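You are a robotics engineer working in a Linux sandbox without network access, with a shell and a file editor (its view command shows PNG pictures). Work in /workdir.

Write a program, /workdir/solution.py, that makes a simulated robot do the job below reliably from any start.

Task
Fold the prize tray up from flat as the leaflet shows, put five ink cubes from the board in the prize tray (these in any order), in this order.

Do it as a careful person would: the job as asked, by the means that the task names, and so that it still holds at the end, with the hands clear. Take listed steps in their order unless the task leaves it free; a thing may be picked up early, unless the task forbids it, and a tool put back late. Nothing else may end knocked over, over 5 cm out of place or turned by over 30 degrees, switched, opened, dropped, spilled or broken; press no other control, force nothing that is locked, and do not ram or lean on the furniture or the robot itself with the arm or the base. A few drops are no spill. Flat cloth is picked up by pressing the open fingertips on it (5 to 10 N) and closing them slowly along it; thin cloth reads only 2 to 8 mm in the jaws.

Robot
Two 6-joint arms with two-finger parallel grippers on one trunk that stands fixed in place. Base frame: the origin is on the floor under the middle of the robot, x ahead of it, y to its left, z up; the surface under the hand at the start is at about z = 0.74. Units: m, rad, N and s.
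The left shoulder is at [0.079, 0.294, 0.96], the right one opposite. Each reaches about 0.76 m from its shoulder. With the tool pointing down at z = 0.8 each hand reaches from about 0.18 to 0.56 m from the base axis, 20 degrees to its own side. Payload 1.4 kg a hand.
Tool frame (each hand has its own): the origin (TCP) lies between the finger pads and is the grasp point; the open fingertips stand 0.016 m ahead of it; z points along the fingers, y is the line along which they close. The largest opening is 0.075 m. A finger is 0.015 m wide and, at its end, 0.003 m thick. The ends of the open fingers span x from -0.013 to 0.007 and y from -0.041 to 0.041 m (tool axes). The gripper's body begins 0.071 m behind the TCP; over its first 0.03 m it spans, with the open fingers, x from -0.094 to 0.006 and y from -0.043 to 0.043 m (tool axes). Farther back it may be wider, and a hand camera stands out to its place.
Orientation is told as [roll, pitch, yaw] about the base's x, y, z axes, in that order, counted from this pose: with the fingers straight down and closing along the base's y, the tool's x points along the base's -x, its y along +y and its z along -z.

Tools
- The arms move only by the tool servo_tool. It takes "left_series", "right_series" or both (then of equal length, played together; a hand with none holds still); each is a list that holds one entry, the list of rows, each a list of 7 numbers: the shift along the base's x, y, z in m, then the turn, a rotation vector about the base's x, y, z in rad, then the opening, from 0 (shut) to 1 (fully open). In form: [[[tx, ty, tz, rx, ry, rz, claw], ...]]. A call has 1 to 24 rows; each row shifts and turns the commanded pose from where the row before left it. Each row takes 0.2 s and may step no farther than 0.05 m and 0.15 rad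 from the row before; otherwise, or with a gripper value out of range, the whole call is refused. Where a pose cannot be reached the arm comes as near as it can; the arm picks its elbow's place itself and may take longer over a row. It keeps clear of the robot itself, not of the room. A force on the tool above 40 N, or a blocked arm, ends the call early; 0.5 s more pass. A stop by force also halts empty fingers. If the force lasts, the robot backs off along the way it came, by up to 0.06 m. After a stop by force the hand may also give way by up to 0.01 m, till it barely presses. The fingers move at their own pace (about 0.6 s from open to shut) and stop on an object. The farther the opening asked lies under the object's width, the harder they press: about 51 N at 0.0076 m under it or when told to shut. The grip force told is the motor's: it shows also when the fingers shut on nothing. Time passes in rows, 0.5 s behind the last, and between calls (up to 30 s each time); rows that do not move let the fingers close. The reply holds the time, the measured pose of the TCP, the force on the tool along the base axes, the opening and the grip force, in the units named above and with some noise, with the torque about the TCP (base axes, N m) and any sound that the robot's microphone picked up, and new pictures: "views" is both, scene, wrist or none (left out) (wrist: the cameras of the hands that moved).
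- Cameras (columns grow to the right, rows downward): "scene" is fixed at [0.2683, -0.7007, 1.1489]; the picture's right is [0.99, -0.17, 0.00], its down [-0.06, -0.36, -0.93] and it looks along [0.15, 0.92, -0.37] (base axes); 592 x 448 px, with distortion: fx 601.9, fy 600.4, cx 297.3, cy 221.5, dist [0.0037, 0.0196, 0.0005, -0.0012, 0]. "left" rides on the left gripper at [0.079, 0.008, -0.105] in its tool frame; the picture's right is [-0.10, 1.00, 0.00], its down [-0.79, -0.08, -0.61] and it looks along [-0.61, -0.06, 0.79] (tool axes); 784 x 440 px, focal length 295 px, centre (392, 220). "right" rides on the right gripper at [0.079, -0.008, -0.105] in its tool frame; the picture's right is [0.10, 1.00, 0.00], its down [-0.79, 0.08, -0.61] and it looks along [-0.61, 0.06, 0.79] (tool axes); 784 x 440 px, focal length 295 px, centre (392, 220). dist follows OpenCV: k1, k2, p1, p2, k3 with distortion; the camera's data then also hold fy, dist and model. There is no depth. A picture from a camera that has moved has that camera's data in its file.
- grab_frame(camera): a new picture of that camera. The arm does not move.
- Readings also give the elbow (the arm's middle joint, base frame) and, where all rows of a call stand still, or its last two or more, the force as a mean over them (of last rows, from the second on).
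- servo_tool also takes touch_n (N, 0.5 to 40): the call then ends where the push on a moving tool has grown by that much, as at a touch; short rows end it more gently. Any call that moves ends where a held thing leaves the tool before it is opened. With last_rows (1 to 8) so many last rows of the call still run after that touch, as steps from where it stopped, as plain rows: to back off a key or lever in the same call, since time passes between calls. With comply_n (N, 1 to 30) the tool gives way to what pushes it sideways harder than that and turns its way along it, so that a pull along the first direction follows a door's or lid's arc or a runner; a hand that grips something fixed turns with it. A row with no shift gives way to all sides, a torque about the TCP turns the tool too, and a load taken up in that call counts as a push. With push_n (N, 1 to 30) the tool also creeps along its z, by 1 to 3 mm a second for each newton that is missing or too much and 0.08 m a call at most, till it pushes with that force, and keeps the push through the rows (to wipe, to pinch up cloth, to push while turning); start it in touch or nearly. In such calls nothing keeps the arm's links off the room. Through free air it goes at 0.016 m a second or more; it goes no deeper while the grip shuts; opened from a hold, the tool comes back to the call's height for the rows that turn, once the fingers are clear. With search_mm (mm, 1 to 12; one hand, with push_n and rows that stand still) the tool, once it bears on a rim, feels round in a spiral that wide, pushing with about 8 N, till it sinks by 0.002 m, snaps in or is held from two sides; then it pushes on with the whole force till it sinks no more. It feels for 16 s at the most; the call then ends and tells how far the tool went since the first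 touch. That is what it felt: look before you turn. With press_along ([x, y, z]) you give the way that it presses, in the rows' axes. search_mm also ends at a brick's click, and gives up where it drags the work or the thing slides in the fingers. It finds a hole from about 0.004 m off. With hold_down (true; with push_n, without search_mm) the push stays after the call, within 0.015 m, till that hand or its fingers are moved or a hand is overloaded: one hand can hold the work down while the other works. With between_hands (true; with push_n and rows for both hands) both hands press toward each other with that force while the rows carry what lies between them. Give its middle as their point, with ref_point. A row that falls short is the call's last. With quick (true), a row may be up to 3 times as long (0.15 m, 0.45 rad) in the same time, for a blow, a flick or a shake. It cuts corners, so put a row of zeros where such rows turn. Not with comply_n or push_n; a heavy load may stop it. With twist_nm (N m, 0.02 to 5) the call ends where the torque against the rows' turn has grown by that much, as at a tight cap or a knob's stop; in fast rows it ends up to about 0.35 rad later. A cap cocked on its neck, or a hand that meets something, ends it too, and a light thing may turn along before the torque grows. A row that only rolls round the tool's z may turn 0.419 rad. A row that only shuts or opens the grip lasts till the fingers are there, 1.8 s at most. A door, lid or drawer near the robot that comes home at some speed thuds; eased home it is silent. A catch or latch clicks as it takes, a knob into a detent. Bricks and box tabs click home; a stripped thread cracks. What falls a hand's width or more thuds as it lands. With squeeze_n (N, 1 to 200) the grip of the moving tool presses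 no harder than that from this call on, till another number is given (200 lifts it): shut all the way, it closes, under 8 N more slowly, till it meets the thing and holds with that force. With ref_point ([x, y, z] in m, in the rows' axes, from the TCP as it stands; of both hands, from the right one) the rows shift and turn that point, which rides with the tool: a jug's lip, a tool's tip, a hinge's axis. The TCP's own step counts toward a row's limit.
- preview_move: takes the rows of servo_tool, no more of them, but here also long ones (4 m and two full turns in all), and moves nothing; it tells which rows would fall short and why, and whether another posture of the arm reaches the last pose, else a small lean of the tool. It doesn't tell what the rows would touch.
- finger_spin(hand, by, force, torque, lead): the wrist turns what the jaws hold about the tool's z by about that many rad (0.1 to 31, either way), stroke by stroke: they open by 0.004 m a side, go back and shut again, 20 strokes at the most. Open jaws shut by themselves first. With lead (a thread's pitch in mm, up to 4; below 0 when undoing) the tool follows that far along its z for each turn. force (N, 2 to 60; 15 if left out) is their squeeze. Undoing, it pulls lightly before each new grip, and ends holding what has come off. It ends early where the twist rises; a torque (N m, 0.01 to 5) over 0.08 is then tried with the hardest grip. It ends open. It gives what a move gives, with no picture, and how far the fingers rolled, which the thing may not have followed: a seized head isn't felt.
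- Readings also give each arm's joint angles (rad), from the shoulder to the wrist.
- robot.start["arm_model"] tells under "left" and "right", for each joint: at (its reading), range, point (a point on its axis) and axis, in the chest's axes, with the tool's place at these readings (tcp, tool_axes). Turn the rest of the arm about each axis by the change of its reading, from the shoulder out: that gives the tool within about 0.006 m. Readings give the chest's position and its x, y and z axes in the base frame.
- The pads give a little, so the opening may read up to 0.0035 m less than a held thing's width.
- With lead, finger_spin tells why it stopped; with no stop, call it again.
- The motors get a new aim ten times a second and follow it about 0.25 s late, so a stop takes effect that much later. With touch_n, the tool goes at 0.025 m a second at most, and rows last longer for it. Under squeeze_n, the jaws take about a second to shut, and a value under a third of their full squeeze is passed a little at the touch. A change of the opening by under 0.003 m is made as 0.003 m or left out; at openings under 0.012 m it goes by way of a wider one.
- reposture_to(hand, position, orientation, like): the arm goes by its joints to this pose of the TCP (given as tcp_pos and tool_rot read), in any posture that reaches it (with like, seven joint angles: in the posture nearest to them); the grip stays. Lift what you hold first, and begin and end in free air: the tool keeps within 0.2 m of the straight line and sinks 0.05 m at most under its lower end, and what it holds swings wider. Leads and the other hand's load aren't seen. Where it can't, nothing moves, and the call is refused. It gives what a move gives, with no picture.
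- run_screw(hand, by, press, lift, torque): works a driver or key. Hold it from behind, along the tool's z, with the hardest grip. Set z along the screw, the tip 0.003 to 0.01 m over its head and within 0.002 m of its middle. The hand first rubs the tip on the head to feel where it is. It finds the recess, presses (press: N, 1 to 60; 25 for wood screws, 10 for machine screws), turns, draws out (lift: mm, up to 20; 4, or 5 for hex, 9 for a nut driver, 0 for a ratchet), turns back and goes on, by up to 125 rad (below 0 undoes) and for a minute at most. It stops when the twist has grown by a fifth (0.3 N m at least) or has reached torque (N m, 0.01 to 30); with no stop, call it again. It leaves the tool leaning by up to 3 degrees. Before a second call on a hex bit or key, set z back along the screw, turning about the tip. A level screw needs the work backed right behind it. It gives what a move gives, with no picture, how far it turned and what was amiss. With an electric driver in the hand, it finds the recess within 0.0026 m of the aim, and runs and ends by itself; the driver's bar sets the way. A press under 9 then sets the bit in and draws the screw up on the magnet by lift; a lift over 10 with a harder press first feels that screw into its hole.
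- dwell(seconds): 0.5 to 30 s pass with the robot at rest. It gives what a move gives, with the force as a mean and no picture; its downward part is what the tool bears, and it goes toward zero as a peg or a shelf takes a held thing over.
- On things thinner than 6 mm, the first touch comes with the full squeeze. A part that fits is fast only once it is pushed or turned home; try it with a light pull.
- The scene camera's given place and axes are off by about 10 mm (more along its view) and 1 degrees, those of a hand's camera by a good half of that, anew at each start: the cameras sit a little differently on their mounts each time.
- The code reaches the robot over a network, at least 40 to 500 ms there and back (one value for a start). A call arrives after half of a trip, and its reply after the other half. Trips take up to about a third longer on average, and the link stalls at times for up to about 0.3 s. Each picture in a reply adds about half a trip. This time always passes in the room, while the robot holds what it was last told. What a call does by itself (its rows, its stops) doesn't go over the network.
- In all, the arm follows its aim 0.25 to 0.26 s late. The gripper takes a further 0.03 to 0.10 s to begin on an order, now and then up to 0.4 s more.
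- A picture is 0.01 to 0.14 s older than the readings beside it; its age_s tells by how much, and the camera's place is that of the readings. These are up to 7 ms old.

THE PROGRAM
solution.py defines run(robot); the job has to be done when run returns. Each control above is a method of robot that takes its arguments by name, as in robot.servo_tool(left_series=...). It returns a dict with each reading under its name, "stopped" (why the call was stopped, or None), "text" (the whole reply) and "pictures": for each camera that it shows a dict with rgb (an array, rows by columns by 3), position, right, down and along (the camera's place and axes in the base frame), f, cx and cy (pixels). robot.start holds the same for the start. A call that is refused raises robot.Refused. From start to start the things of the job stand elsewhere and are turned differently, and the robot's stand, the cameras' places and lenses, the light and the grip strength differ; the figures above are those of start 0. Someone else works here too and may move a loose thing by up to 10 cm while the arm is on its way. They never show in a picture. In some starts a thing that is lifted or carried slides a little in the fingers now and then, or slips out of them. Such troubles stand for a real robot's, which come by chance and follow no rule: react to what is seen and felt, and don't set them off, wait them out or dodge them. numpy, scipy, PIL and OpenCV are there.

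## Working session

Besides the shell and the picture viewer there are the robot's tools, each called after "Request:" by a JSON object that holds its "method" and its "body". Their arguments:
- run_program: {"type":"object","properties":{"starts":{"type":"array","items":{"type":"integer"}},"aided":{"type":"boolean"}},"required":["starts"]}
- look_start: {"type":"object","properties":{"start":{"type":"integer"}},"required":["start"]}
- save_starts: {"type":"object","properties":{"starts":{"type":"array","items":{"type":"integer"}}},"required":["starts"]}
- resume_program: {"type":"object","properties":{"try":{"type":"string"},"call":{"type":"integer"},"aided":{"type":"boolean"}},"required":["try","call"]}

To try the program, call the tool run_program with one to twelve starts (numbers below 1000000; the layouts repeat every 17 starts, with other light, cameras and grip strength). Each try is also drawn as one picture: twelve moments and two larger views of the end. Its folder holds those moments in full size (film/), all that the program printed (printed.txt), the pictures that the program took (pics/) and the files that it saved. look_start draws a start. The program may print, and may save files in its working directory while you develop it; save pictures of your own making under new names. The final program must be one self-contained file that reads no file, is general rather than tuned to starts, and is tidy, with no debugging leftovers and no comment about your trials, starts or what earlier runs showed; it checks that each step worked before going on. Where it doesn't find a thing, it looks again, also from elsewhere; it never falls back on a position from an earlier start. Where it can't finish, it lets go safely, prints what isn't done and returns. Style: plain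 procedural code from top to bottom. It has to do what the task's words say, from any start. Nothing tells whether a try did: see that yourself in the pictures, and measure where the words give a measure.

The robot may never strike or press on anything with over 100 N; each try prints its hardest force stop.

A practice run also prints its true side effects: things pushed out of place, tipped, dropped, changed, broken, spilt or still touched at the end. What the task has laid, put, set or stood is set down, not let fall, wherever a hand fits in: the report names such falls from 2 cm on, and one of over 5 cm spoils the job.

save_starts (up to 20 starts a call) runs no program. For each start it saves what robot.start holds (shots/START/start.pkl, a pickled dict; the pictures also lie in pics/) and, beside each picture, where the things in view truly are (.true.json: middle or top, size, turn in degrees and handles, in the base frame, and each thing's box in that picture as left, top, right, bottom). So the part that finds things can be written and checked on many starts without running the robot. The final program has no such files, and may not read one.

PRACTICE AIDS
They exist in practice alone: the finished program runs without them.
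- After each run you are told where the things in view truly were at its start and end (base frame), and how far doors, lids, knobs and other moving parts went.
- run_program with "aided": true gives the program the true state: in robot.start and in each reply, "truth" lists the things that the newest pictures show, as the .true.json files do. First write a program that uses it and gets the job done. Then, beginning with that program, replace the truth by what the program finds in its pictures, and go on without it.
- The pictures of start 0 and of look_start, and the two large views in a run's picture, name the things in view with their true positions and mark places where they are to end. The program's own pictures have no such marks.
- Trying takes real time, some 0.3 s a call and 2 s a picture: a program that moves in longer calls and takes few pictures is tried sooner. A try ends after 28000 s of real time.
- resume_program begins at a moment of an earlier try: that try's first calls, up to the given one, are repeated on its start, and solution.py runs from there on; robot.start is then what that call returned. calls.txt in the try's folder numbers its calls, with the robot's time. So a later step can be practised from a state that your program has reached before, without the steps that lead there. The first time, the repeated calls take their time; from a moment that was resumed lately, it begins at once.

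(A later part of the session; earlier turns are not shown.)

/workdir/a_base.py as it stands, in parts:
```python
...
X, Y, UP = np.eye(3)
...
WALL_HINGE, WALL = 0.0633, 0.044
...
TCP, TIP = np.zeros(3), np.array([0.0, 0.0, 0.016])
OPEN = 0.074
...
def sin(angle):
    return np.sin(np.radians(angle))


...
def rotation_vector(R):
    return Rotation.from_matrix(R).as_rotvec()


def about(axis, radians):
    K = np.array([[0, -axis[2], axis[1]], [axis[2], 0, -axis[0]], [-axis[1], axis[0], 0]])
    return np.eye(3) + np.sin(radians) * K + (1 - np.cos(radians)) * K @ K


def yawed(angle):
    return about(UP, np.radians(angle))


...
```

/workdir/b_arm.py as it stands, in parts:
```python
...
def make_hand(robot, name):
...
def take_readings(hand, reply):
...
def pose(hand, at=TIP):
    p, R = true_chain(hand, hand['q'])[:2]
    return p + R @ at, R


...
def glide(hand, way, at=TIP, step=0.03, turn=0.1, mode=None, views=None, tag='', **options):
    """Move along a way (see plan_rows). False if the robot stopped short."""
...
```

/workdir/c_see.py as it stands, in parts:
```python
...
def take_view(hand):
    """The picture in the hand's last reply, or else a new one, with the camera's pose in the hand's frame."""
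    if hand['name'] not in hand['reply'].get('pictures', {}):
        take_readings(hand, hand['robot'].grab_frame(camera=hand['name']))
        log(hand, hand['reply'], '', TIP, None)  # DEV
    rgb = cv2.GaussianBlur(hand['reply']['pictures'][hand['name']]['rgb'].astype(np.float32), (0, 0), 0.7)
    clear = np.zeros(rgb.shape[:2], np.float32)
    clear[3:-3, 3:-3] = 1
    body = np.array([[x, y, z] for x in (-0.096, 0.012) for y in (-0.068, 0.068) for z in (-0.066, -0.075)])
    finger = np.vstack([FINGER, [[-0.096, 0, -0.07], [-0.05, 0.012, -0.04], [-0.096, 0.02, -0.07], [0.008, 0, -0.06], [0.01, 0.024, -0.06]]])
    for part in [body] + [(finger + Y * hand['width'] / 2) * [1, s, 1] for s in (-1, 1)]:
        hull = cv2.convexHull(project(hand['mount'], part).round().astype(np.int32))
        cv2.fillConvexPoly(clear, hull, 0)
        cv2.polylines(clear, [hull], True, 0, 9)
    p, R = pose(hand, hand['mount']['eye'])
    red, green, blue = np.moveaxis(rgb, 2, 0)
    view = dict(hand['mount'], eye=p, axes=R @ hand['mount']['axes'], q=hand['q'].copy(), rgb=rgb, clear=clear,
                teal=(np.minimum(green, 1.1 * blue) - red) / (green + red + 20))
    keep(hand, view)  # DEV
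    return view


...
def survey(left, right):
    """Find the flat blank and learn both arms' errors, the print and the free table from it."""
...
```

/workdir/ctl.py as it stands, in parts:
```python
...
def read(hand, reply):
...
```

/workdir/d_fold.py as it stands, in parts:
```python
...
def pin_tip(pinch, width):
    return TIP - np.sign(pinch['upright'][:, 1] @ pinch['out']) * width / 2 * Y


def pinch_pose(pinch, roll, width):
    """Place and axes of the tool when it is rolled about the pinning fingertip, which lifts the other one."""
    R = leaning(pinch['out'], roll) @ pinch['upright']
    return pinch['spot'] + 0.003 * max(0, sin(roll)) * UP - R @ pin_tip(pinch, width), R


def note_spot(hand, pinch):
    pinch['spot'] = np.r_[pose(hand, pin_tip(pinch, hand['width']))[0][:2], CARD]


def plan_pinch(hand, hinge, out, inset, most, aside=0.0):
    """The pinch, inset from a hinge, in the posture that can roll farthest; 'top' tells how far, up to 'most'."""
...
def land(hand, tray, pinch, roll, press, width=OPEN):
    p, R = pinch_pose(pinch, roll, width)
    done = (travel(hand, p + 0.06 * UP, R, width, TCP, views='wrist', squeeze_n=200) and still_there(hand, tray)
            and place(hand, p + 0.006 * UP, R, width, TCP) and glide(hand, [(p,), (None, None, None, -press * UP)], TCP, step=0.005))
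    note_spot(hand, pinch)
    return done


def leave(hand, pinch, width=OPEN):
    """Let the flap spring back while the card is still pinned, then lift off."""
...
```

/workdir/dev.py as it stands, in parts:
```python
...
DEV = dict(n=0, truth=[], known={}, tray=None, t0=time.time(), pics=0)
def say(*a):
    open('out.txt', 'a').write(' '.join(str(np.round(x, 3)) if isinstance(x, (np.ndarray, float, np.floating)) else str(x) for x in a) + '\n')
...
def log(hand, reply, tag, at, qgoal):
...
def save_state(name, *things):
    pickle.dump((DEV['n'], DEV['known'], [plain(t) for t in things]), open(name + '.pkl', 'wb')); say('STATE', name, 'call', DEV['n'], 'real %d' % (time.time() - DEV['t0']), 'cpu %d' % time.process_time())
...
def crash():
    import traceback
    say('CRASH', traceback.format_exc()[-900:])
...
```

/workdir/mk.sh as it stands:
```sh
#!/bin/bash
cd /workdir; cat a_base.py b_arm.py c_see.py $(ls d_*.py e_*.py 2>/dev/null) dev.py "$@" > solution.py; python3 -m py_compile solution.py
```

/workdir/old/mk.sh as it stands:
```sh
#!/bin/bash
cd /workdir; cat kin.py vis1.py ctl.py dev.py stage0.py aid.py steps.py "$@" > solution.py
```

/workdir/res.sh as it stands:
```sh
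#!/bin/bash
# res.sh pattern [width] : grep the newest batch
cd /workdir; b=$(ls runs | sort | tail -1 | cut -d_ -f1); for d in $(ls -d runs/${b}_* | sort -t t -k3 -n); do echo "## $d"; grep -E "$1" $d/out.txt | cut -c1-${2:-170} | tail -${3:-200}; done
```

```bash
cd /workdir
python3 - <<'E'
import re
s=open('c_see.py').read()
s=s.replace("""    if hand['name'] not in hand['reply'].get('pictures', {}):
        take_readings(hand, hand['robot'].grab_frame(camera=hand['name']))
        log(hand, hand['reply'], '', TIP, None)  # DEV
""","""    if hand['name'] not in hand['reply'].get('pictures', {}):
        hand['reply'] = hand['robot'].grab_frame(camera=hand['name'])
        log(hand, hand['reply'], '', TIP, None)  # DEV
""")
open('c_see.py','w').write(s)
E
cat > x3.py <<'E'
def true_wall(tray, side):
    K = DEV['known']
    f = 1 if yawed(K['prize tray']['yaw'] - 90)[:, 1] @ tray['T'][:, 1] > 0 else -1
    return K.get('prize tray ' + {-f: 'back', f: 'front'}[side] + ' wall', {}).get('now', 0.0)
def run(robot):
    try:
        L, R = make_hand(robot, 'left'), make_hand(robot, 'right')
        tray = survey(L, R)
        save_state('cal', L, R, tray)
        for inset, press, sq, r0 in [(0.0255, 20, 17, -1.5), (0.008, 20, 17, -1.5), (0.0255, 20, 10, -1.5), (0.0255, 14, 10, -3), (0.0255, 22, 22, -1.5)] * 1:
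          for side in (-1, 1):
            pinch = plan_pinch(L, side * WALL_HINGE * X, side * X, inset, 20)
            if pinch['top'] < 12 or true_wall(tray, side) > 2.5: continue
            w0 = min(OPEN, inset + WALL + 0.005)
            if not land(L, tray, pinch, r0 - 0.5, press, w0): continue
            width = (pinch['hinge'] - pinch['spot']) @ pinch['out'] + WALL
            def tips():
                a = pin_tip(pinch, L['width']); pi = pose(L, a)[0]; po = pose(L, a * [1, -1, 1])[0]
                return pi * 1000, po * 1000
            pi, po = tips(); s = 'side %d in%.0f pr%d sq%d r%.1f: land z %.1f %.1f F%.0f|' % (side, inset * 1000, press, sq, r0, pi[2], po[2], L['reply']['left_wrist_force'][2])
            L['opening'] = width - 0.014
            if glide(L, [pinch_pose(pinch, r0, width), ()], TCP, squeeze_n=sq):
                note_spot(L, pinch); w = L['width']
                pi, po = tips(); z0 = po[2] - pi[2]
                s += ' closed exp%.1f w%.1f z %.1f %.1f g%.0f a%.1f |' % (width * 1000, w * 1000, pi[2], po[2], L['reply']['left_grip_force'], true_wall(tray, side))
                for roll in np.arange(0, 16, 1.5):
                    if not glide(L, [pinch_pose(pinch, roll, w)], TCP): break
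                    pi, po = tips(); a = true_wall(tray, side)
                    s += ' %.1f/%.1f/w%.0f' % (po[2] - pi[2] - z0, 44 * sin(a), L['width'] * 1000)
                    if a > 16 or (roll > 4 and a < 1.5): break
            say(s)
            leave(L, pinch)
    except Exception: crash()
E
./mk.sh x3.py
```

```text
(no output)
```

Request:
{"method": "run_program", "body": {"starts": [0,11], "aided": true}}

```text
start 0: the program ran to its end; ended at 198 s after 122 calls; force stops 1, the hardest at 40 N; side effects: none; picture: runs/049_start0/film.png
truly, at the start (base frame, m): prize tray middle [0.366, 0.193, 0.741], turned -110.0 degrees; ink cube middle [0.405, -0.149, 0.76], turned -88.0 degrees; prize tray inside top [0.369, 0.191, 0.742], turned -110.0 degrees; ink cube middle [0.405, -0.071, 0.76], turned -94.0 degrees; ink cube middle [0.325, -0.071, 0.76], turned -87.0 degrees; ink cube middle [0.325, -0.149, 0.76], turned -95.0 degrees; ink cube middle [0.485, -0.11, 0.76], turned -86.0 degrees; prize tray front wall middle [0.285, 0.222, 0.741], turned to 0.0 degrees (shut 90.0, open 0.0); board middle [0.405, -0.11, 0.745], turned -90.0 degrees; prize tray back wall middle [0.446, 0.164, 0.741], turned to 0.0 degrees (shut 90.0, open 0.0); prize tray right outer wall middle [0.326, 0.082, 0.741], turned to 0.0 degrees (shut 90.0, open 0.0); prize tray right front ear middle [0.246, 0.107, 0.741], turned to 0.0 degrees (shut 90.0, open 0.0); prize tray right wall top middle [0.318, 0.059, 0.741], turned to 0.0 degrees (shut 90.0, open 0.0); prize tray left outer wall middle [0.405, 0.304, 0.741], turned to 0.0 degrees (shut 90.0, open 0.0); prize tray right back ear middle [0.404, 0.05, 0.741], turned to 0.0 degrees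 (shut 90.0, open 0.0); prize tray left front ear middle [0.327, 0.335, 0.741], turned to 0.0 degrees (shut 90.0, open 0.0)
truly, at the end (base frame, m): prize tray middle [0.356, 0.198, 0.741], turned -109.0 degrees; ink cube middle [0.405, -0.149, 0.76], turned -88.0 degrees; prize tray inside top [0.359, 0.197, 0.742], turned -109.0 degrees; ink cube middle [0.405, -0.071, 0.76], turned -94.0 degrees; ink cube middle [0.325, -0.071, 0.76], turned -87.0 degrees; ink cube middle [0.325, -0.149, 0.76], turned -95.0 degrees; ink cube middle [0.485, -0.11, 0.76], turned -86.0 degrees; prize tray back wall middle [0.436, 0.17, 0.741], turned to 0.0 degrees (shut 90.0, open 0.0); prize tray right back ear middle [0.395, 0.056, 0.741], turned to 0.3 degrees (shut 90.0, open 0.0); prize tray left back ear middle [0.475, 0.285, 0.741], turned to 0.2 degrees (shut 90.0, open 0.0); prize tray right outer wall middle [0.317, 0.087, 0.741], turned to 0.4 degrees (shut 90.0, open 0.0); prize tray left outer wall middle [0.394, 0.31, 0.741], turned to 0.2 degrees (shut 90.0, open 0.0); prize tray right wall top middle [0.309, 0.064, 0.741], turned to -0.0 degrees (shut 90.0, open 0.0); prize tray left wall top middle [0.402, 0.333, 0.741], turned to -0.0 degrees (shut 90.0, open 0.0); prize tray front wall middle [0.275, 0.227, 0.741], turned to 0.1 degrees (shut 90.0, open 0.0); prize tray right inner wall middle [0.301, 0.042, 0.742], turned to -0.0 degrees (shut 90.0, open 0.0)
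truly, parts that move: prize tray front wall turns from 90 (shut) to 0 (open) degrees: 0 at the start, 0 to 9.6 on the way, 0.1 at the end; prize tray back wall turns from 90 (shut) to 0 (open) degrees: 0 at the start, 0 to 12 on the way, 0 at the end; prize tray right outer wall turns from 90 (shut) to 0 (open) degrees: 0 at the start, 0 to 0.5 on the way, 0.4 at the end; prize tray right front ear turns from 90 (shut) to 0 (open) degrees: 0 at the start, 0 to 0.2 on the way, 0.2 at the end; prize tray right wall top turns from 90 (shut) to 0 (open) degrees: 0 at the start, 0 to 0 on the way, -0 at the end; prize tray left outer wall turns from 90 (shut) to 0 (open) degrees: 0 at the start, 0 to 0.3 on the way, 0.2 at the end; prize tray right back ear turns from 90 (shut) to 0 (open) degrees: 0 at the start, 0 to 0.4 on the way, 0.3 at the end; prize tray left front ear turns from 90 (shut) to 0 (open) degrees: 0 at the start, 0 to 0.1 on the way, 0.1 at the end

start 11: the program ran to its end; ended at 211 s after 136 calls; force stops 0; side effects: none; picture: runs/049_start11/film.png
truly, at the start (base frame, m): prize tray middle [0.392, 0.31, 0.741], turned 60.0 degrees; ink cube middle [0.38, 0.046, 0.76], turned -103.0 degrees; prize tray inside top [0.389, 0.312, 0.742], turned 60.0 degrees; ink cube middle [0.368, -0.031, 0.76], turned -97.0 degrees; ink cube middle [0.289, -0.018, 0.76], turned -104.0 degrees; ink cube middle [0.453, -0.005, 0.76], turned -95.0 degrees; ink cube middle [0.301, 0.059, 0.76], turned -96.0 degrees; prize tray left outer wall middle [0.333, 0.208, 0.741], turned to 0.0 degrees (shut 90.0, open 0.0); prize tray left back ear middle [0.259, 0.248, 0.741], turned to 0.0 degrees (shut 90.0, open 0.0); prize tray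 back wall middle [0.319, 0.353, 0.741], turned to 0.0 degrees (shut 90.0, open 0.0); prize tray left wall top middle [0.32, 0.187, 0.741], turned to 0.0 degrees (shut 90.0, open 0.0); prize tray left inner wall middle [0.308, 0.166, 0.741], turned to 0.0 degrees (shut 90.0, open 0.0); prize tray left front ear middle [0.404, 0.163, 0.741], turned to 0.0 degrees (shut 90.0, open 0.0); prize tray front wall middle [0.466, 0.266, 0.741], turned to 0.0 degrees (shut 90.0, open 0.0); folded yellow t-shirt middle [0.4, -0.565, 0.771], turned -89.0 degrees; leaf-stamped t-shirt middle [0.448, -0.256, 0.77], its own corners (two of the hem, then the upper outer ends) [[0.467, -0.208, 0.742], [0.462, -0.273, 0.741], [0.465, -0.34, 0.741], [0.409, -0.194, 0.741]], the middle of its top edge [0.437, -0.309, 0.767], 21% lying open
truly, at the end (base frame, m): prize tray middle [0.383, 0.319, 0.741], turned 60.0 degrees; ink cube middle [0.38, 0.046, 0.76], turned -103.0 degrees; prize tray inside top [0.379, 0.321, 0.742], turned 60.0 degrees; ink cube middle [0.368, -0.031, 0.76], turned -97.0 degrees; ink cube middle [0.289, -0.018, 0.76], turned -104.0 degrees; ink cube middle [0.453, -0.005, 0.76], turned -95.0 degrees; ink cube middle [0.301, 0.059, 0.76], turned -96.0 degrees; prize tray front wall middle [0.456, 0.276, 0.742], turned to 2.5 degrees (shut 90.0, open 0.0); prize tray left front ear middle [0.394, 0.172, 0.742], turned to 0.2 degrees (shut 90.0, open 0.0); prize tray right front ear middle [0.516, 0.381, 0.742], turned to 0.1 degrees (shut 90.0, open 0.0); prize tray left outer wall middle [0.323, 0.218, 0.741], turned to 0.2 degrees (shut 90.0, open 0.0); prize tray right outer wall middle [0.442, 0.421, 0.741], turned to 0.0 degrees (shut 90.0, open 0.0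); prize tray left wall top middle [0.311, 0.197, 0.741], turned to -0.0 degrees (shut 90.0, open 0.0); prize tray back wall middle [0.309, 0.363, 0.741], turned to 0.1 degrees (shut 90.0, open 0.0); prize tray right wall top middle [0.454, 0.442, 0.741], turned to -0.0 degrees (shut 90.0, open 0.0); prize tray left inner wall middle [0.299, 0.176, 0.741], turned to -0.0 degrees (shut 90.0, open 0.0)
truly, parts that move: prize tray left outer wall turns from 90 (shut) to 0 (open) degrees: 0 at the start, 0 to 0.3 on the way, 0.2 at the end; prize tray left back ear turns from 90 (shut) to 0 (open) degrees: 0 at the start, 0 to 0.3 on the way, 0.3 at the end; prize tray back wall turns from 90 (shut) to 0 (open) degrees: 0 at the start, 0 to 8.4 on the way, 0.1 at the end; prize tray left wall top turns from 90 (shut) to 0 (open) degrees: 0 at the start, 0 to 0 on the way, -0 at the end; prize tray left inner wall turns from 90 (shut) to 0 (open) degrees: 0 at the start, 0 to 0 on the way, -0 at the end; prize tray left front ear turns from 90 (shut) to 0 (open) degrees: 0 at the start, 0 to 0.3 on the way, 0.2 at the end; prize tray front wall turns from 90 (shut) to 0 (open) degrees: 0 at the start, 0 to 16.9 on the way, 2.5 at the end; prize tray right outer wall turns from 90 (shut) to 0 (open) degrees: 0 at the start, 0 to 0.2 on the way, 0 at the end
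```

```bash
cd /workdir; ./res.sh "side|CRASH|Error|STOP" 330
```

```text
## runs/049_start0
23  l at -74,-1,19 e -1,-1,2 F 1,-1,-0 w69.2 STOP stopped in row 2 (left hand): the force on the tool passed its limit a | 364,193,-110 
side -1 in26 pr20 sq17 r-1.5: land z 2.6 1.1 F24|
side 1 in26 pr20 sq17 r-1.5: land z 2.2 -0.7 F22| closed exp70.1 w66.9 z 1.9 0.2 g14 a0.2 | 1.2/1.2/w67 3.0/2.6/w67 3.5/0.1/w57 5.0/0.1/w57
side -1 in8 pr20 sq17 r-1.5: land z 2.8 1.2 F24| closed exp51.2 w51.7 z 2.5 1.6 g15 a0.8 | 1.0/1.8/w52 2.4/3.1/w52 3.7/4.5/w51 4.7/5.7/w51 6.3/7.3/w51 7.3/0.0/w48
side 1 in8 pr20 sq17 r-1.5: land z 1.7 -0.5 F23| closed exp53.6 w52.4 z 1.3 -0.1 g14 a1.1 | 1.5/2.5/w52 2.4/3.5/w52 3.9/4.8/w52 5.5/6.6/w52 6.6/7.7/w52 7.9/9.1/w52 8.7/0.0/w49
side -1 in26 pr20 sq10 r-1.5: land z 2.0 0.6 F27| closed exp67.1 w68.8 z 2.6 1.2 g9 a0.1 | 1.4/1.5/w69 3.0/3.2/w69 4.8/5.1/w68 6.1/6.4/w68 6.0/0.1/w54
side 1 in26 pr20 sq10 r-1.5: land z 2.0 -0.5 F21| closed exp70.1 w68.8 z 1.2 -0.6 g14 a0.6 | 1.7/2.2/w69 3.2/3.8/w69 5.1/5.7/w69 6.3/0.0/w63
side -1 in26 pr14 sq10 r-3.0: land z 5.2 1.3 F20| closed exp67.3 w61.2 z 2.8 1.2 g4 a0.1 | 1.3/1.2/w60 2.9/2.8/w60 4.6/4.6/w60 6.1/6.0/w60 7.1/0.2/w55
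side 1 in26 pr14 sq10 r-3.0: land z 4.4 -0.1 F19| closed exp70.7 w63.1 z 2.5 0.7 g9 a0.0 | 2.0/2.1/w63 3.4/3.6/w63 5.3/5.4/w63 6.4/6.7/w63 7.4/0.0/w58
side -1 in26 pr22 sq22 r-1.5: land z 2.0 0.6 F26| closed exp64.5 w66.5 z 2.7 1.2 g19 a0.2 | 1.2/1.2/w66 2.9/3.0/w66 4.4/4.6/w66 6.4/6.8/w66 6.0/0.1/w50
side 1 in26 pr22 sq22 r-1.5: land z 1.6 -1.1 F24| closed exp71.6 w68.4 z 0.8 -1.0 g19 a1.3 | 1.7/2.9/w68 3.5/4.8/w68 5.5/6.8/w68 7.4/0.0/w57
## runs/049_start11
side -1 in26 pr20 sq17 r-1.5: land z 2.6 0.5 F23| closed exp67.5 w69.7 z 2.3 0.9 g15 a0.2 | 0.7/1.0/w69 2.5/2.8/w69 3.8/4.1/w69 4.4/0.4/w54
side 1 in26 pr20 sq17 r-1.5: land z 3.3 0.4 F22| closed exp69.9 w65.0 z 2.2 0.6 g14 a0.1 | 0.5/0.7/w65 2.5/2.7/w65 4.3/4.5/w65 5.5/5.7/w65 5.9/0.3/w55
side -1 in8 pr20 sq17 r-1.5: land z 2.4 0.7 F21| closed exp48.5 w49.8 z 2.8 1.3 g15 a0.4 | 0.6/1.0/w50 1.9/2.4/w50 3.1/3.6/w50 4.6/5.1/w50 5.8/6.3/w49 5.1/0.1/w34
side 1 in8 pr20 sq17 r-1.5: land z 2.7 0.3 F21| closed exp54.8 w50.1 z 2.4 1.3 g14 a1.2 | 0.5/1.5/w50 1.6/2.7/w50 3.1/4.2/w50 4.2/5.4/w50 5.5/6.7/w50 6.6/7.9/w50 8.0/9.4/w50 9.5/10.8/w50 9.1/0.1/w43
side -1 in26 pr20 sq10 r-1.5: land z 2.4 0.7 F25| closed exp67.5 w68.9 z 2.7 1.0 g14 a0.2 | 0.7/0.8/w69 2.2/2.5/w69 3.9/4.2/w69 6.1/6.4/w69 6.0/0.1/w54
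side 1 in26 pr20 sq10 r-1.5: land z 3.3 0.3 F21| closed exp70.3 w65.8 z 2.6 1.0 g15 a0.3 | 0.6/1.1/w64 2.3/2.9/w64 4.1/4.7/w64 5.7/6.5/w63 7.0/7.8/w63 8.6/9.4/w63 10.3/11.2/w63 11.7/12.6/w63
side -1 in26 pr14 sq10 r-3.0: land z 4.5 1.0 F18| closed exp66.8 w62.4 z 3.0 1.1 g3 a0.1 | 1.6/1.5/w61 3.0/2.9/w61 4.9/4.9/w61 6.2/6.2/w61 7.0/0.2/w53
side 1 in26 pr14 sq10 r-3.0: land z 5.4 1.0 F17| closed exp69.5 w61.9 z 3.1 1.3 g3 a1.5 | 1.1/2.3/w58 2.7/4.0/w58 4.0/5.3/w58 5.7/7.0/w57 7.2/8.5/w57 8.4/9.8/w56 9.9/11.5/w56 11.2/12.7/w56
side -1 in26 pr22 sq22 r-1.5: land z 2.5 0.7 F25| closed exp67.6 w68.3 z 2.5 1.1 g20 a0.5 | 1.4/1.8/w68 3.0/3.5/w68 4.5/5.1/w68 5.2/0.1/w54
side 1 in26 pr22 sq22 r-1.5: land z 3.0 0.1 F24| closed exp71.3 w64.7 z 2.0 0.6 g20 a3.0 | 0.8/3.2/w65 2.1/4.6/w64 3.8/6.4/w64 6.1/8.7/w61 7.2/10.0/w61 8.9/11.7/w61 9.8/12.8/w60
```

```bash
cd /workdir
python3 - <<'E'
s=open('x3.py').read()
s=s.replace("[(0.0255, 20, 17, -1.5), (0.008, 20, 17, -1.5), (0.0255, 20, 10, -1.5), (0.0255, 14, 10, -3), (0.0255, 22, 22, -1.5)] * 1","[(0.003, 18, 15, -2), (0.003, 18, 9, -2), (0.0, 18, 9, -2), (0.0, 18, 15, -2), (-0.003, 18, 12, -2), (0.003, 12, 7, -2)]")
s=s.replace("np.arange(0, 16, 1.5)","np.arange(1, 32, 3)").replace("a > 16","a > 30").replace("inset + WALL + 0.005","inset + WALL + 0.004")
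s=s.replace("' %.1f/%.1f/w%.0f' % (po[2] - pi[2] - z0, 44 * sin(a), L['width'] * 1000)","' %.1f/%.1f/w%.0f/g%.0f' % (np.degrees(np.arcsin((po[2] - pi[2]) / L['width'] / 1000)), a, L['width'] * 1000, L['reply']['left_grip_force'])")
s=s.replace("inset, 20)","inset, 31)")
open('x3.py','w').write(s)
E
./mk.sh x3.py
```

```text
(no output)
```

Request:
{"method": "run_program", "body": {"starts": [0,11,16], "aided": true}}

```text
start 0: the program ran to its end; ended at 163 s after 93 calls; force stops 1, the hardest at 40 N; side effects: none; picture: runs/050_start0/film.png
truly, at the start (base frame, m): prize tray middle [0.366, 0.193, 0.741], turned -110.0 degrees; ink cube middle [0.405, -0.149, 0.76], turned -88.0 degrees; prize tray inside top [0.369, 0.191, 0.742], turned -110.0 degrees; ink cube middle [0.405, -0.071, 0.76], turned -94.0 degrees; ink cube middle [0.325, -0.071, 0.76], turned -87.0 degrees; ink cube middle [0.325, -0.149, 0.76], turned -95.0 degrees; ink cube middle [0.485, -0.11, 0.76], turned -86.0 degrees; prize tray front wall middle [0.285, 0.222, 0.741], turned to 0.0 degrees (shut 90.0, open 0.0); board middle [0.405, -0.11, 0.745], turned -90.0 degrees; prize tray back wall middle [0.446, 0.164, 0.741], turned to 0.0 degrees (shut 90.0, open 0.0); prize tray right outer wall middle [0.326, 0.082, 0.741], turned to 0.0 degrees (shut 90.0, open 0.0); prize tray right front ear middle [0.246, 0.107, 0.741], turned to 0.0 degrees (shut 90.0, open 0.0); prize tray right wall top middle [0.318, 0.059, 0.741], turned to 0.0 degrees (shut 90.0, open 0.0); prize tray left outer wall middle [0.405, 0.304, 0.741], turned to 0.0 degrees (shut 90.0, open 0.0); prize tray right back ear middle [0.404, 0.05, 0.741], turned to 0.0 degrees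 (shut 90.0, open 0.0); prize tray left front ear middle [0.327, 0.335, 0.741], turned to 0.0 degrees (shut 90.0, open 0.0)
truly, at the end (base frame, m): prize tray middle [0.374, 0.189, 0.741], turned -112.0 degrees; ink cube middle [0.405, -0.149, 0.76], turned -88.0 degrees; prize tray inside top [0.377, 0.187, 0.742], turned -112.0 degrees; ink cube middle [0.405, -0.071, 0.76], turned -94.0 degrees; ink cube middle [0.325, -0.071, 0.76], turned -87.0 degrees; ink cube middle [0.325, -0.149, 0.76], turned -95.0 degrees; ink cube middle [0.485, -0.11, 0.76], turned -86.0 degrees; prize tray front wall middle [0.294, 0.22, 0.741], turned to 0.3 degrees (shut 90.0, open 0.0); prize tray right front ear middle [0.251, 0.107, 0.741], turned to 0.4 degrees (shut 90.0, open 0.0); prize tray left front ear middle [0.34, 0.332, 0.741], turned to 0.2 degrees (shut 90.0, open 0.0); prize tray right outer wall middle [0.33, 0.079, 0.741], turned to 0.2 degrees (shut 90.0, open 0.0); prize tray left outer wall middle [0.417, 0.298, 0.741], turned to 0.1 degrees (shut 90.0, open 0.0); prize tray right wall top middle [0.321, 0.056, 0.741], turned to -0.0 degrees (shut 90.0, open 0.0); prize tray left wall top middle [0.426, 0.321, 0.741], turned to -0.0 degrees (shut 90.0, open 0.0); prize tray back wall middle [0.453, 0.157, 0.745], turned to 9.6 degrees (shut 90.0, open 0.0); prize tray right inner wall middle [0.313, 0.034, 0.741], turned to -0.0 degrees (shut 90.0, open 0.0)
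truly, parts that move: prize tray front wall turns from 90 (shut) to 0 (open) degrees: 0 at the start, 0 to 6 on the way, 0.3 at the end; prize tray back wall turns from 90 (shut) to 0 (open) degrees: 0 at the start, 0 to 29.7 on the way, 9.6 at the end; prize tray right outer wall turns from 90 (shut) to 0 (open) degrees: 0 at the start, 0 to 0.2 on the way, 0.2 at the end; prize tray right front ear turns from 90 (shut) to 0 (open) degrees: 0 at the start, 0 to 0.4 on the way, 0.4 at the end; prize tray right wall top turns from 90 (shut) to 0 (open) degrees: 0 at the start, 0 to 0 on the way, -0 at the end; prize tray left outer wall turns from 90 (shut) to 0 (open) degrees: 0 at the start, 0 to 0.1 on the way, 0.1 at the end; prize tray right back ear turns from 90 (shut) to 0 (open) degrees: 0 at the start, 0 to 0 on the way, 0 at the end; prize tray left front ear turns from 90 (shut) to 0 (open) degrees: 0 at the start, 0 to 0.2 on the way, 0.2 at the end

start 11: the program ran to its end; ended at 173 s after 98 calls; force stops 0; side effects: none; picture: runs/050_start11/film.png
truly, at the start (base frame, m): prize tray middle [0.392, 0.31, 0.741], turned 60.0 degrees; ink cube middle [0.38, 0.046, 0.76], turned -103.0 degrees; prize tray inside top [0.389, 0.312, 0.742], turned 60.0 degrees; ink cube middle [0.368, -0.031, 0.76], turned -97.0 degrees; ink cube middle [0.289, -0.018, 0.76], turned -104.0 degrees; ink cube middle [0.453, -0.005, 0.76], turned -95.0 degrees; ink cube middle [0.301, 0.059, 0.76], turned -96.0 degrees; prize tray left outer wall middle [0.333, 0.208, 0.741], turned to 0.0 degrees (shut 90.0, open 0.0); prize tray left back ear middle [0.259, 0.248, 0.741], turned to 0.0 degrees (shut 90.0, open 0.0); prize tray back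 wall middle [0.319, 0.353, 0.741], turned to 0.0 degrees (shut 90.0, open 0.0); prize tray left wall top middle [0.32, 0.187, 0.741], turned to 0.0 degrees (shut 90.0, open 0.0); prize tray left inner wall middle [0.308, 0.166, 0.741], turned to 0.0 degrees (shut 90.0, open 0.0); prize tray left front ear middle [0.404, 0.163, 0.741], turned to 0.0 degrees (shut 90.0, open 0.0); prize tray front wall middle [0.466, 0.266, 0.741], turned to 0.0 degrees (shut 90.0, open 0.0); folded yellow t-shirt middle [0.4, -0.565, 0.771], turned -89.0 degrees; leaf-stamped t-shirt middle [0.448, -0.256, 0.77], its own corners (two of the hem, then the upper outer ends) [[0.467, -0.208, 0.742], [0.462, -0.273, 0.741], [0.465, -0.34, 0.741], [0.409, -0.194, 0.741]], the middle of its top edge [0.437, -0.309, 0.767], 21% lying open
truly, at the end (base frame, m): prize tray middle [0.386, 0.312, 0.741], turned 56.0 degrees; ink cube middle [0.38, 0.046, 0.76], turned -103.0 degrees; prize tray inside top [0.383, 0.315, 0.742], turned 56.0 degrees; ink cube middle [0.368, -0.031, 0.76], turned -97.0 degrees; ink cube middle [0.289, -0.018, 0.76], turned -104.0 degrees; ink cube middle [0.453, -0.005, 0.76], turned -95.0 degrees; ink cube middle [0.301, 0.059, 0.76], turned -96.0 degrees; prize tray back wall middle [0.315, 0.36, 0.741], turned to 0.6 degrees (shut 90.0, open 0.0); prize tray right back ear middle [0.384, 0.46, 0.741], turned to 0.2 degrees (shut 90.0, open 0.0); prize tray left back ear middle [0.249, 0.259, 0.741], turned to 0.1 degrees (shut 90.0, open 0.0); prize tray right outer wall middle [0.452, 0.41, 0.741], turned to 0.0 degrees (shut 90.0, open 0.0); prize tray left outer wall middle [0.32, 0.215, 0.741], turned to 0.2 degrees (shut 90.0, open 0.0); prize tray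 right wall top middle [0.466, 0.43, 0.741], turned to -0.0 degrees (shut 90.0, open 0.0); prize tray left wall top middle [0.306, 0.195, 0.741], turned to -0.0 degrees (shut 90.0, open 0.0); prize tray front wall middle [0.457, 0.264, 0.742], turned to 3.8 degrees (shut 90.0, open 0.0); prize tray right inner wall middle [0.479, 0.45, 0.741], turned to -0.0 degrees (shut 90.0, open 0.0)
truly, parts that move: prize tray left outer wall turns from 90 (shut) to 0 (open) degrees: 0 at the start, 0 to 0.3 on the way, 0.2 at the end; prize tray left back ear turns from 90 (shut) to 0 (open) degrees: 0 at the start, 0 to 0.1 on the way, 0.1 at the end; prize tray back wall turns from 90 (shut) to 0 (open) degrees: 0 at the start, 0 to 6.7 on the way, 0.6 at the end; prize tray left wall top turns from 90 (shut) to 0 (open) degrees: 0 at the start, 0 to 0 on the way, -0 at the end; prize tray left inner wall turns from 90 (shut) to 0 (open) degrees: 0 at the start, 0 to 0 on the way, -0 at the end; prize tray left front ear turns from 90 (shut) to 0 (open) degrees: 0 at the start, 0 to 0.1 on the way, 0.1 at the end; prize tray front wall turns from 90 (shut) to 0 (open) degrees: 0 at the start, 0 to 18.9 on the way, 3.8 at the end; prize tray right outer wall turns from 90 (shut) to 0 (open) degrees: 0 at the start, 0 to 0.2 on the way, 0 at the end

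start 16: the program ran to its end; ended at 221 s after 129 calls; force stops 0; side effects: none; picture: runs/050_start16/film.png
truly, at the start (base frame, m): prize tray middle [0.427, 0.168, 0.741], turned -28.0 degrees; ink cube middle [0.418, -0.197, 0.76], turned -97.0 degrees; prize tray inside top [0.428, 0.171, 0.742], turned -28.0 degrees; ink cube middle [0.43, -0.12, 0.76], turned -103.0 degrees; ink cube middle [0.503, -0.171, 0.76], turned -95.0 degrees; ink cube middle [0.339, -0.185, 0.76], turned -104.0 degrees; ink cube middle [0.351, -0.108, 0.76], turned -96.0 degrees; prize tray left front ear middle [0.28, 0.151, 0.741], turned to 0.0 degrees (shut 90.0, open 0.0); prize tray front wall middle [0.386, 0.092, 0.741], turned to 0.0 degrees (shut 90.0, open 0.0); prize tray left outer wall middle [0.322, 0.223, 0.741], turned to 0.0 degrees (shut 90.0, open 0.0); prize tray left wall top middle [0.301, 0.235, 0.741], turned to 0.0 degrees (shut 90.0, open 0.0); prize tray left inner wall middle [0.28, 0.246, 0.741], turned to 0.0 degrees (shut 90.0, open 0.0); board middle [0.424, -0.159, 0.745], turned -99.0 degrees; prize tray left back ear middle [0.359, 0.299, 0.741], turned to 0.0 degrees (shut 90.0, open 0.0); prize tray back wall middle [0.467, 0.243, 0.741], turned to -0.0 degrees (shut 90.0, open 0.0); prize tray right front ear middle [0.494, 0.037, 0.741], turned to 0.0 degrees (shut 90.0, open 0.0)
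truly, at the end (base frame, m): prize tray middle [0.412, 0.166, 0.741], turned -27.0 degrees; ink cube middle [0.418, -0.197, 0.76], turned -97.0 degrees; prize tray inside top [0.413, 0.169, 0.742], turned -27.0 degrees; ink cube middle [0.43, -0.12, 0.76], turned -103.0 degrees; ink cube middle [0.503, -0.171, 0.76], turned -95.0 degrees; ink cube middle [0.339, -0.185, 0.76], turned -104.0 degrees; ink cube middle [0.351, -0.108, 0.76], turned -96.0 degrees; prize tray back wall middle [0.45, 0.242, 0.741], turned to 0.1 degrees (shut 90.0, open 0.0); prize tray left back ear middle [0.342, 0.296, 0.741], turned to 0.4 degrees (shut 90.0, open 0.0); prize tray right back ear middle [0.558, 0.186, 0.741], turned to 0.2 degrees (shut 90.0, open 0.0); prize tray left outer wall middle [0.306, 0.219, 0.741], turned to 0.3 degrees (shut 90.0, open 0.0); prize tray right outer wall middle [0.517, 0.112, 0.741], turned to 0.1 degrees (shut 90.0, open 0.0); prize tray left wall top middle [0.285, 0.23, 0.741], turned to -0.0 degrees (shut 90.0, open 0.0); prize tray right wall top middle [0.538, 0.101, 0.741], turned to -0.0 degrees (shut 90.0, open 0.0); prize tray front wall middle [0.373, 0.09, 0.741], turned to 0.3 degrees (shut 90.0, open 0.0); prize tray left inner wall middle [0.263, 0.241, 0.741], turned to -0.0 degrees (shut 90.0, open 0.0)
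truly, parts that move: prize tray left front ear turns from 90 (shut) to 0 (open) degrees: 0 at the start, 0 to 0.7 on the way, 0.6 at the end; prize tray front wall turns from 90 (shut) to 0 (open) degrees: 0 at the start, -0.1 to 14.2 on the way, 0.3 at the end; prize tray left outer wall turns from 90 (shut) to 0 (open) degrees: 0 at the start, 0 to 0.5 on the way, 0.3 at the end; prize tray left wall top turns from 90 (shut) to 0 (open) degrees: 0 at the start, 0 to 0 on the way, -0 at the end; prize tray left inner wall turns from 90 (shut) to 0 (open) degrees: 0 at the start, 0 to 0 on the way, -0 at the end; prize tray left back ear turns from 90 (shut) to 0 (open) degrees: 0 at the start, 0 to 0.5 on the way, 0.4 at the end; prize tray back wall turns from 90 (shut) to 0 (open) degrees: -0 at the start, -0 to 12.7 on the way, 0.1 at the end; prize tray right front ear turns from 90 (shut) to 0 (open) degrees: 0 at the start, 0 to 0.3 on the way, 0.3 at the end
```

```bash
cd /workdir; ./res.sh "side|CRASH|Error|STOP" 330 | sed 's/land z[^|]*|//'
```

```text
## runs/050_start0
23  l at -88,-0,19 e -2,-1,2 F 3,-1,-0 w42.9 STOP stopped in row 2 (left hand): the force on the tool passed its limit a | 365,193,-110 
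side -1 in3 pr18 sq15 r-2.0: 
side 1 in3 pr18 sq15 r-2.0:  closed exp48.0 w46.7 z 1.3 -0.0 g14 a0.8 | 1.0/3.7/w47/g14 3.3/0.6/w34/g0 5.9/0.6/w34/g0
side -1 in3 pr18 sq9 r-2.0:  closed exp46.4 w46.7 z 3.0 1.7 g9 a0.2 | 0.8/2.9/w47/g8 3.6/6.0/w47/g8 6.4/0.1/w32/g0
side 1 in3 pr18 sq9 r-2.0:  closed exp49.3 w44.5 z 1.7 0.6 g11 a1.9 | 0.8/4.2/w44/g11 3.8/7.3/w44/g10 6.7/10.5/w44/g10 9.7/13.6/w44/g10 12.8/16.9/w44/g9 15.6/19.8/w44/g8 18.9/23.3/w44/g7 22.0/26.5/w43/g8 25.0/29.7/w43/g6 28.4/9.6/w41/g0 30.7/9.6/w35/g0
side -1 in0 pr18 sq9 r-2.0:  closed exp41.7 w41.0 z 2.9 1.7 g10 a0.4 | 0.3/0.1/w29/g2 2.8/0.1/w28/g0 6.2/0.1/w28/g0
side -1 in0 pr18 sq15 r-2.0:  closed exp42.2 w42.2 z 2.5 1.3 g14 a0.4 | 0.8/2.7/w42/g14 3.2/0.5/w30/g0 6.0/0.5/w30/g0
side -1 in-3 pr18 sq12 r-2.0:  closed exp38.3 w37.6 z 3.1 1.9 g15 a0.1 | 0.5/0.1/w27/g0 3.2/0.1/w24/g0 6.2/0.1/w24/g0
side -1 in3 pr12 sq7 r-2.0:  closed exp45.1 w44.5 z 2.7 1.4 g14 a0.2 | 1.2/0.5/w39/g0 3.7/0.3/w33/g0 6.9/0.3/w33/g0
## runs/050_start11
side -1 in3 pr18 sq15 r-2.0:  closed exp44.0 w45.4 z 2.6 1.2 g14 a0.3 | 1.1/3.4/w45/g14 3.8/6.5/w45/g13 6.5/0.1/w40/g0
side 1 in3 pr18 sq15 r-2.0:  closed exp49.3 w45.4 z 1.9 0.6 g14 a0.5 | 0.5/2.7/w45/g14 3.1/0.3/w36/g0 5.9/0.3/w36/g0
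side -1 in3 pr18 sq9 r-2.0:  closed exp45.3 w44.8 z 2.8 1.6 g12 a1.0 | 0.6/3.1/w45/g11 4.0/6.7/w44/g11 6.5/0.1/w36/g0
side 1 in3 pr18 sq9 r-2.0:  closed exp47.1 w44.2 z 1.7 0.2 g12 a0.2 | 0.3/2.6/w44/g11 3.4/4.1/w44/g12 6.2/0.8/w35/g0
side -1 in0 pr18 sq9 r-2.0:  closed exp41.6 w42.6 z 2.6 1.1 g15 a0.1 | 0.3/0.5/w29/g4 3.0/0.5/w28/g0 5.9/0.5/w28/g0
side 1 in0 pr18 sq9 r-2.0:  closed exp44.6 w43.1 z 2.1 0.5 g8 a0.7 | 0.3/3.2/w43/g8 3.5/6.5/w43/g7 6.7/9.8/w43/g7 9.7/12.8/w43/g6 12.3/15.5/w43/g6 15.6/18.9/w43/g6 18.7/3.1/w31/g0 21.4/3.1/w31/g0 24.3/3.1/w31/g0 27.5/3.1/w31/g0 31.0/3.1/w31/g0
side -1 in-3 pr18 sq12 r-2.0:  closed exp38.8 w39.2 z 2.7 1.5 g12 a0.2 | 0.4/0.1/w27/g1 2.8/0.1/w25/g0 6.1/0.1/w25/g0
side -1 in3 pr12 sq7 r-2.0:  closed exp44.6 w42.0 z 2.8 1.5 g6 a0.7 | -0.2/2.1/w42/g5 3.2/5.5/w42/g5 6.1/0.6/w30/g0
## runs/050_start16
side -1 in3 pr18 sq15 r-2.0:  closed exp46.9 w45.9 z 2.4 0.9 g14 a0.1 | 0.3/2.4/w46/g14 2.9/5.1/w46/g13 5.9/8.7/w46/g12 8.3/0.2/w34/g0
side 1 in3 pr18 sq15 r-2.0:  closed exp48.7 w45.9 z 2.5 0.8 g16 a0.1 | 0.1/2.4/w46/g16 3.0/4.7/w46/g15 5.9/0.5/w36/g0
side -1 in3 pr18 sq9 r-2.0:  closed exp47.9 w46.5 z 3.1 1.5 g8 a0.1 | 0.2/2.3/w46/g8 2.7/5.2/w46/g9 5.9/8.8/w46/g8 8.8/12.2/w46/g7 11.6/0.0/w38/g0
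side 1 in3 pr18 sq9 r-2.0:  closed exp47.8 w46.8 z 2.4 0.7 g9 a0.5 | -0.1/2.6/w47/g8 3.1/6.2/w47/g8 6.1/9.7/w46/g7 8.8/12.7/w46/g7 11.6/0.0/w35/g0
side -1 in0 pr18 sq9 r-2.0:  closed exp43.5 w43.7 z 3.0 1.5 g10 a0.1 | 0.3/2.4/w44/g9 3.0/5.3/w44/g9 5.8/0.9/w42/g0
side 1 in0 pr18 sq9 r-2.0:  closed exp43.1 w43.4 z 2.8 1.0 g8 a0.2 | -0.9/1.5/w43/g7 2.4/5.0/w43/g7 5.3/8.0/w43/g6 8.3/0.1/w38/g0
side -1 in0 pr18 sq15 r-2.0:  closed exp42.2 w42.5 z 3.0 1.6 g16 a0.5 | -0.3/2.1/w42/g15 3.1/5.5/w42/g12 6.0/8.5/w42/g12 8.9/11.5/w42/g11 11.7/14.2/w42/g11 14.6/0.1/w29/g0
side 1 in0 pr18 sq15 r-2.0:  closed exp43.5 w40.9 z 2.8 1.1 g10 a0.4 | -0.5/0.8/w41/g10 2.3/0.3/w30/g0 4.7/0.3/w30/g0
side -1 in-3 pr18 sq12 r-2.0:  closed exp38.5 w39.1 z 3.0 1.6 g15 a0.2 | -0.4/0.2/w39/g15 1.8/0.1/w24/g0 4.4/0.1/w24/g0
side -1 in3 pr12 sq7 r-2.0:  closed exp46.6 w45.6 z 3.5 1.9 g6 a0.0 | 0.1/2.1/w46/g6 2.7/4.9/w46/g5 5.7/8.1/w46/g5 8.7/0.2/w32/g0
side 1 in3 pr12 sq7 r-2.0:  closed exp48.5 w40.3 z 3.5 2.2 g4 a1.3 | 0.4/3.5/w39/g8 3.4/6.5/w39/g7 6.4/9.4/w39/g7 9.4/0.1/w34/g0
```

```bash
cd /workdir
cat > x3.py <<'E'
def true_wall(tray, side):
    K = DEV['known']
    f = 1 if yawed(K['prize tray']['yaw'] - 90)[:, 1] @ tray['T'][:, 1] > 0 else -1
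    return K.get('prize tray ' + {-f: 'back', f: 'front'}[side] + ' wall', {}).get('now', 0.0)
def twisted(pinch, pitch, yaw):
    return dict(pinch, out=yawed(yaw) @ pinch['out'], upright=yawed(yaw) @ about(pinch['out'], np.radians(pitch)) @ pinch['upright'])
V = [('rock17', 20, 17, [(0, 0), (10, 0), (-10, 0), (10, 0), (-10, 0), (0, 0)]),
     ('rub17', 20, 17, [(0, 0), (0, 9), (0, -9), (0, 9), (0, -9), (0, 0)]),
     ('walkA', 18, 10, [(0, 5), (14, 5), (14, -7), (0, -7)]),
     ('walkB', 18, 10, [(0, 5), (-14, 5), (-14, -7), (0, -7)]),
     ('rock10', 18, 10, [(0, 0), (10, 0), (-10, 0), (10, 0), (-10, 0), (0, 0)]),
     ('rock22', 22, 22, [(0, 0), (6, 0), (-6, 0), (6, 0), (-6, 0), (0, 0)])]
def run(robot):
    try:
        L, R = make_hand(robot, 'left'), make_hand(robot, 'right')
        tray = survey(L, R)
        save_state('cal', L, R, tray)
        for name, press, sq, steps in V:
          for side in (-1, 1):
            pinch = plan_pinch(L, side * WALL_HINGE * X, side * X, 0.024, 20)
            if pinch['top'] < 12 or true_wall(tray, side) > 2.5: continue
            first = twisted(pinch, *steps[0])
            if not land(L, tray, first, -2, press): continue
            width = (pinch['hinge'] - first['spot']) @ pinch['out'] + WALL
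            s = 'side %d %s up%+d:' % (side, name, pinch['upright'][:, 0] @ np.cross(UP, pinch['out']) * 1.01)
            L['opening'] = width - 0.014
            try:
              if glide(L, [pinch_pose(first, -1.5, width), ()], TCP, squeeze_n=sq):
                note_spot(L, first); w = L['width']; pinch['spot'] = first['spot']
                s += ' closed w%.1f g%.0f a%.1f |' % (w * 1000, L['reply']['left_grip_force'], true_wall(tray, side))
                for pitch, yaw in steps[1:]:
                    if not glide(L, [pinch_pose(twisted(pinch, pitch, yaw), -1.5, w)], TCP): s += ' STOP'; break
                    S = pinch['upright'].T @ pose(L)[1]; e = np.degrees(rotation_vector(S))
                    s += ' p%.0f,y%.0f:%.1f/w%.0f' % (e[1], e[2], true_wall(tray, side), L['width'] * 1000)
                    if true_wall(tray, side) > 9 or L['width'] < w - 0.012: break
                else:
                  s += ' | roll'
                  for roll in (2, 4.5, 7):
                    if not glide(L, [pinch_pose(twisted(pinch, *steps[-1]), roll, w)], TCP): break
                    a = true_wall(tray, side); s += ' %.1f' % a
                    if a > 13 or a < 1.5: break
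            except ValueError: s += ' unreachable'
            say(s)
            leave(L, pinch)
    except Exception: crash()
E
./mk.sh x3.py
```

```text
(no output)
```

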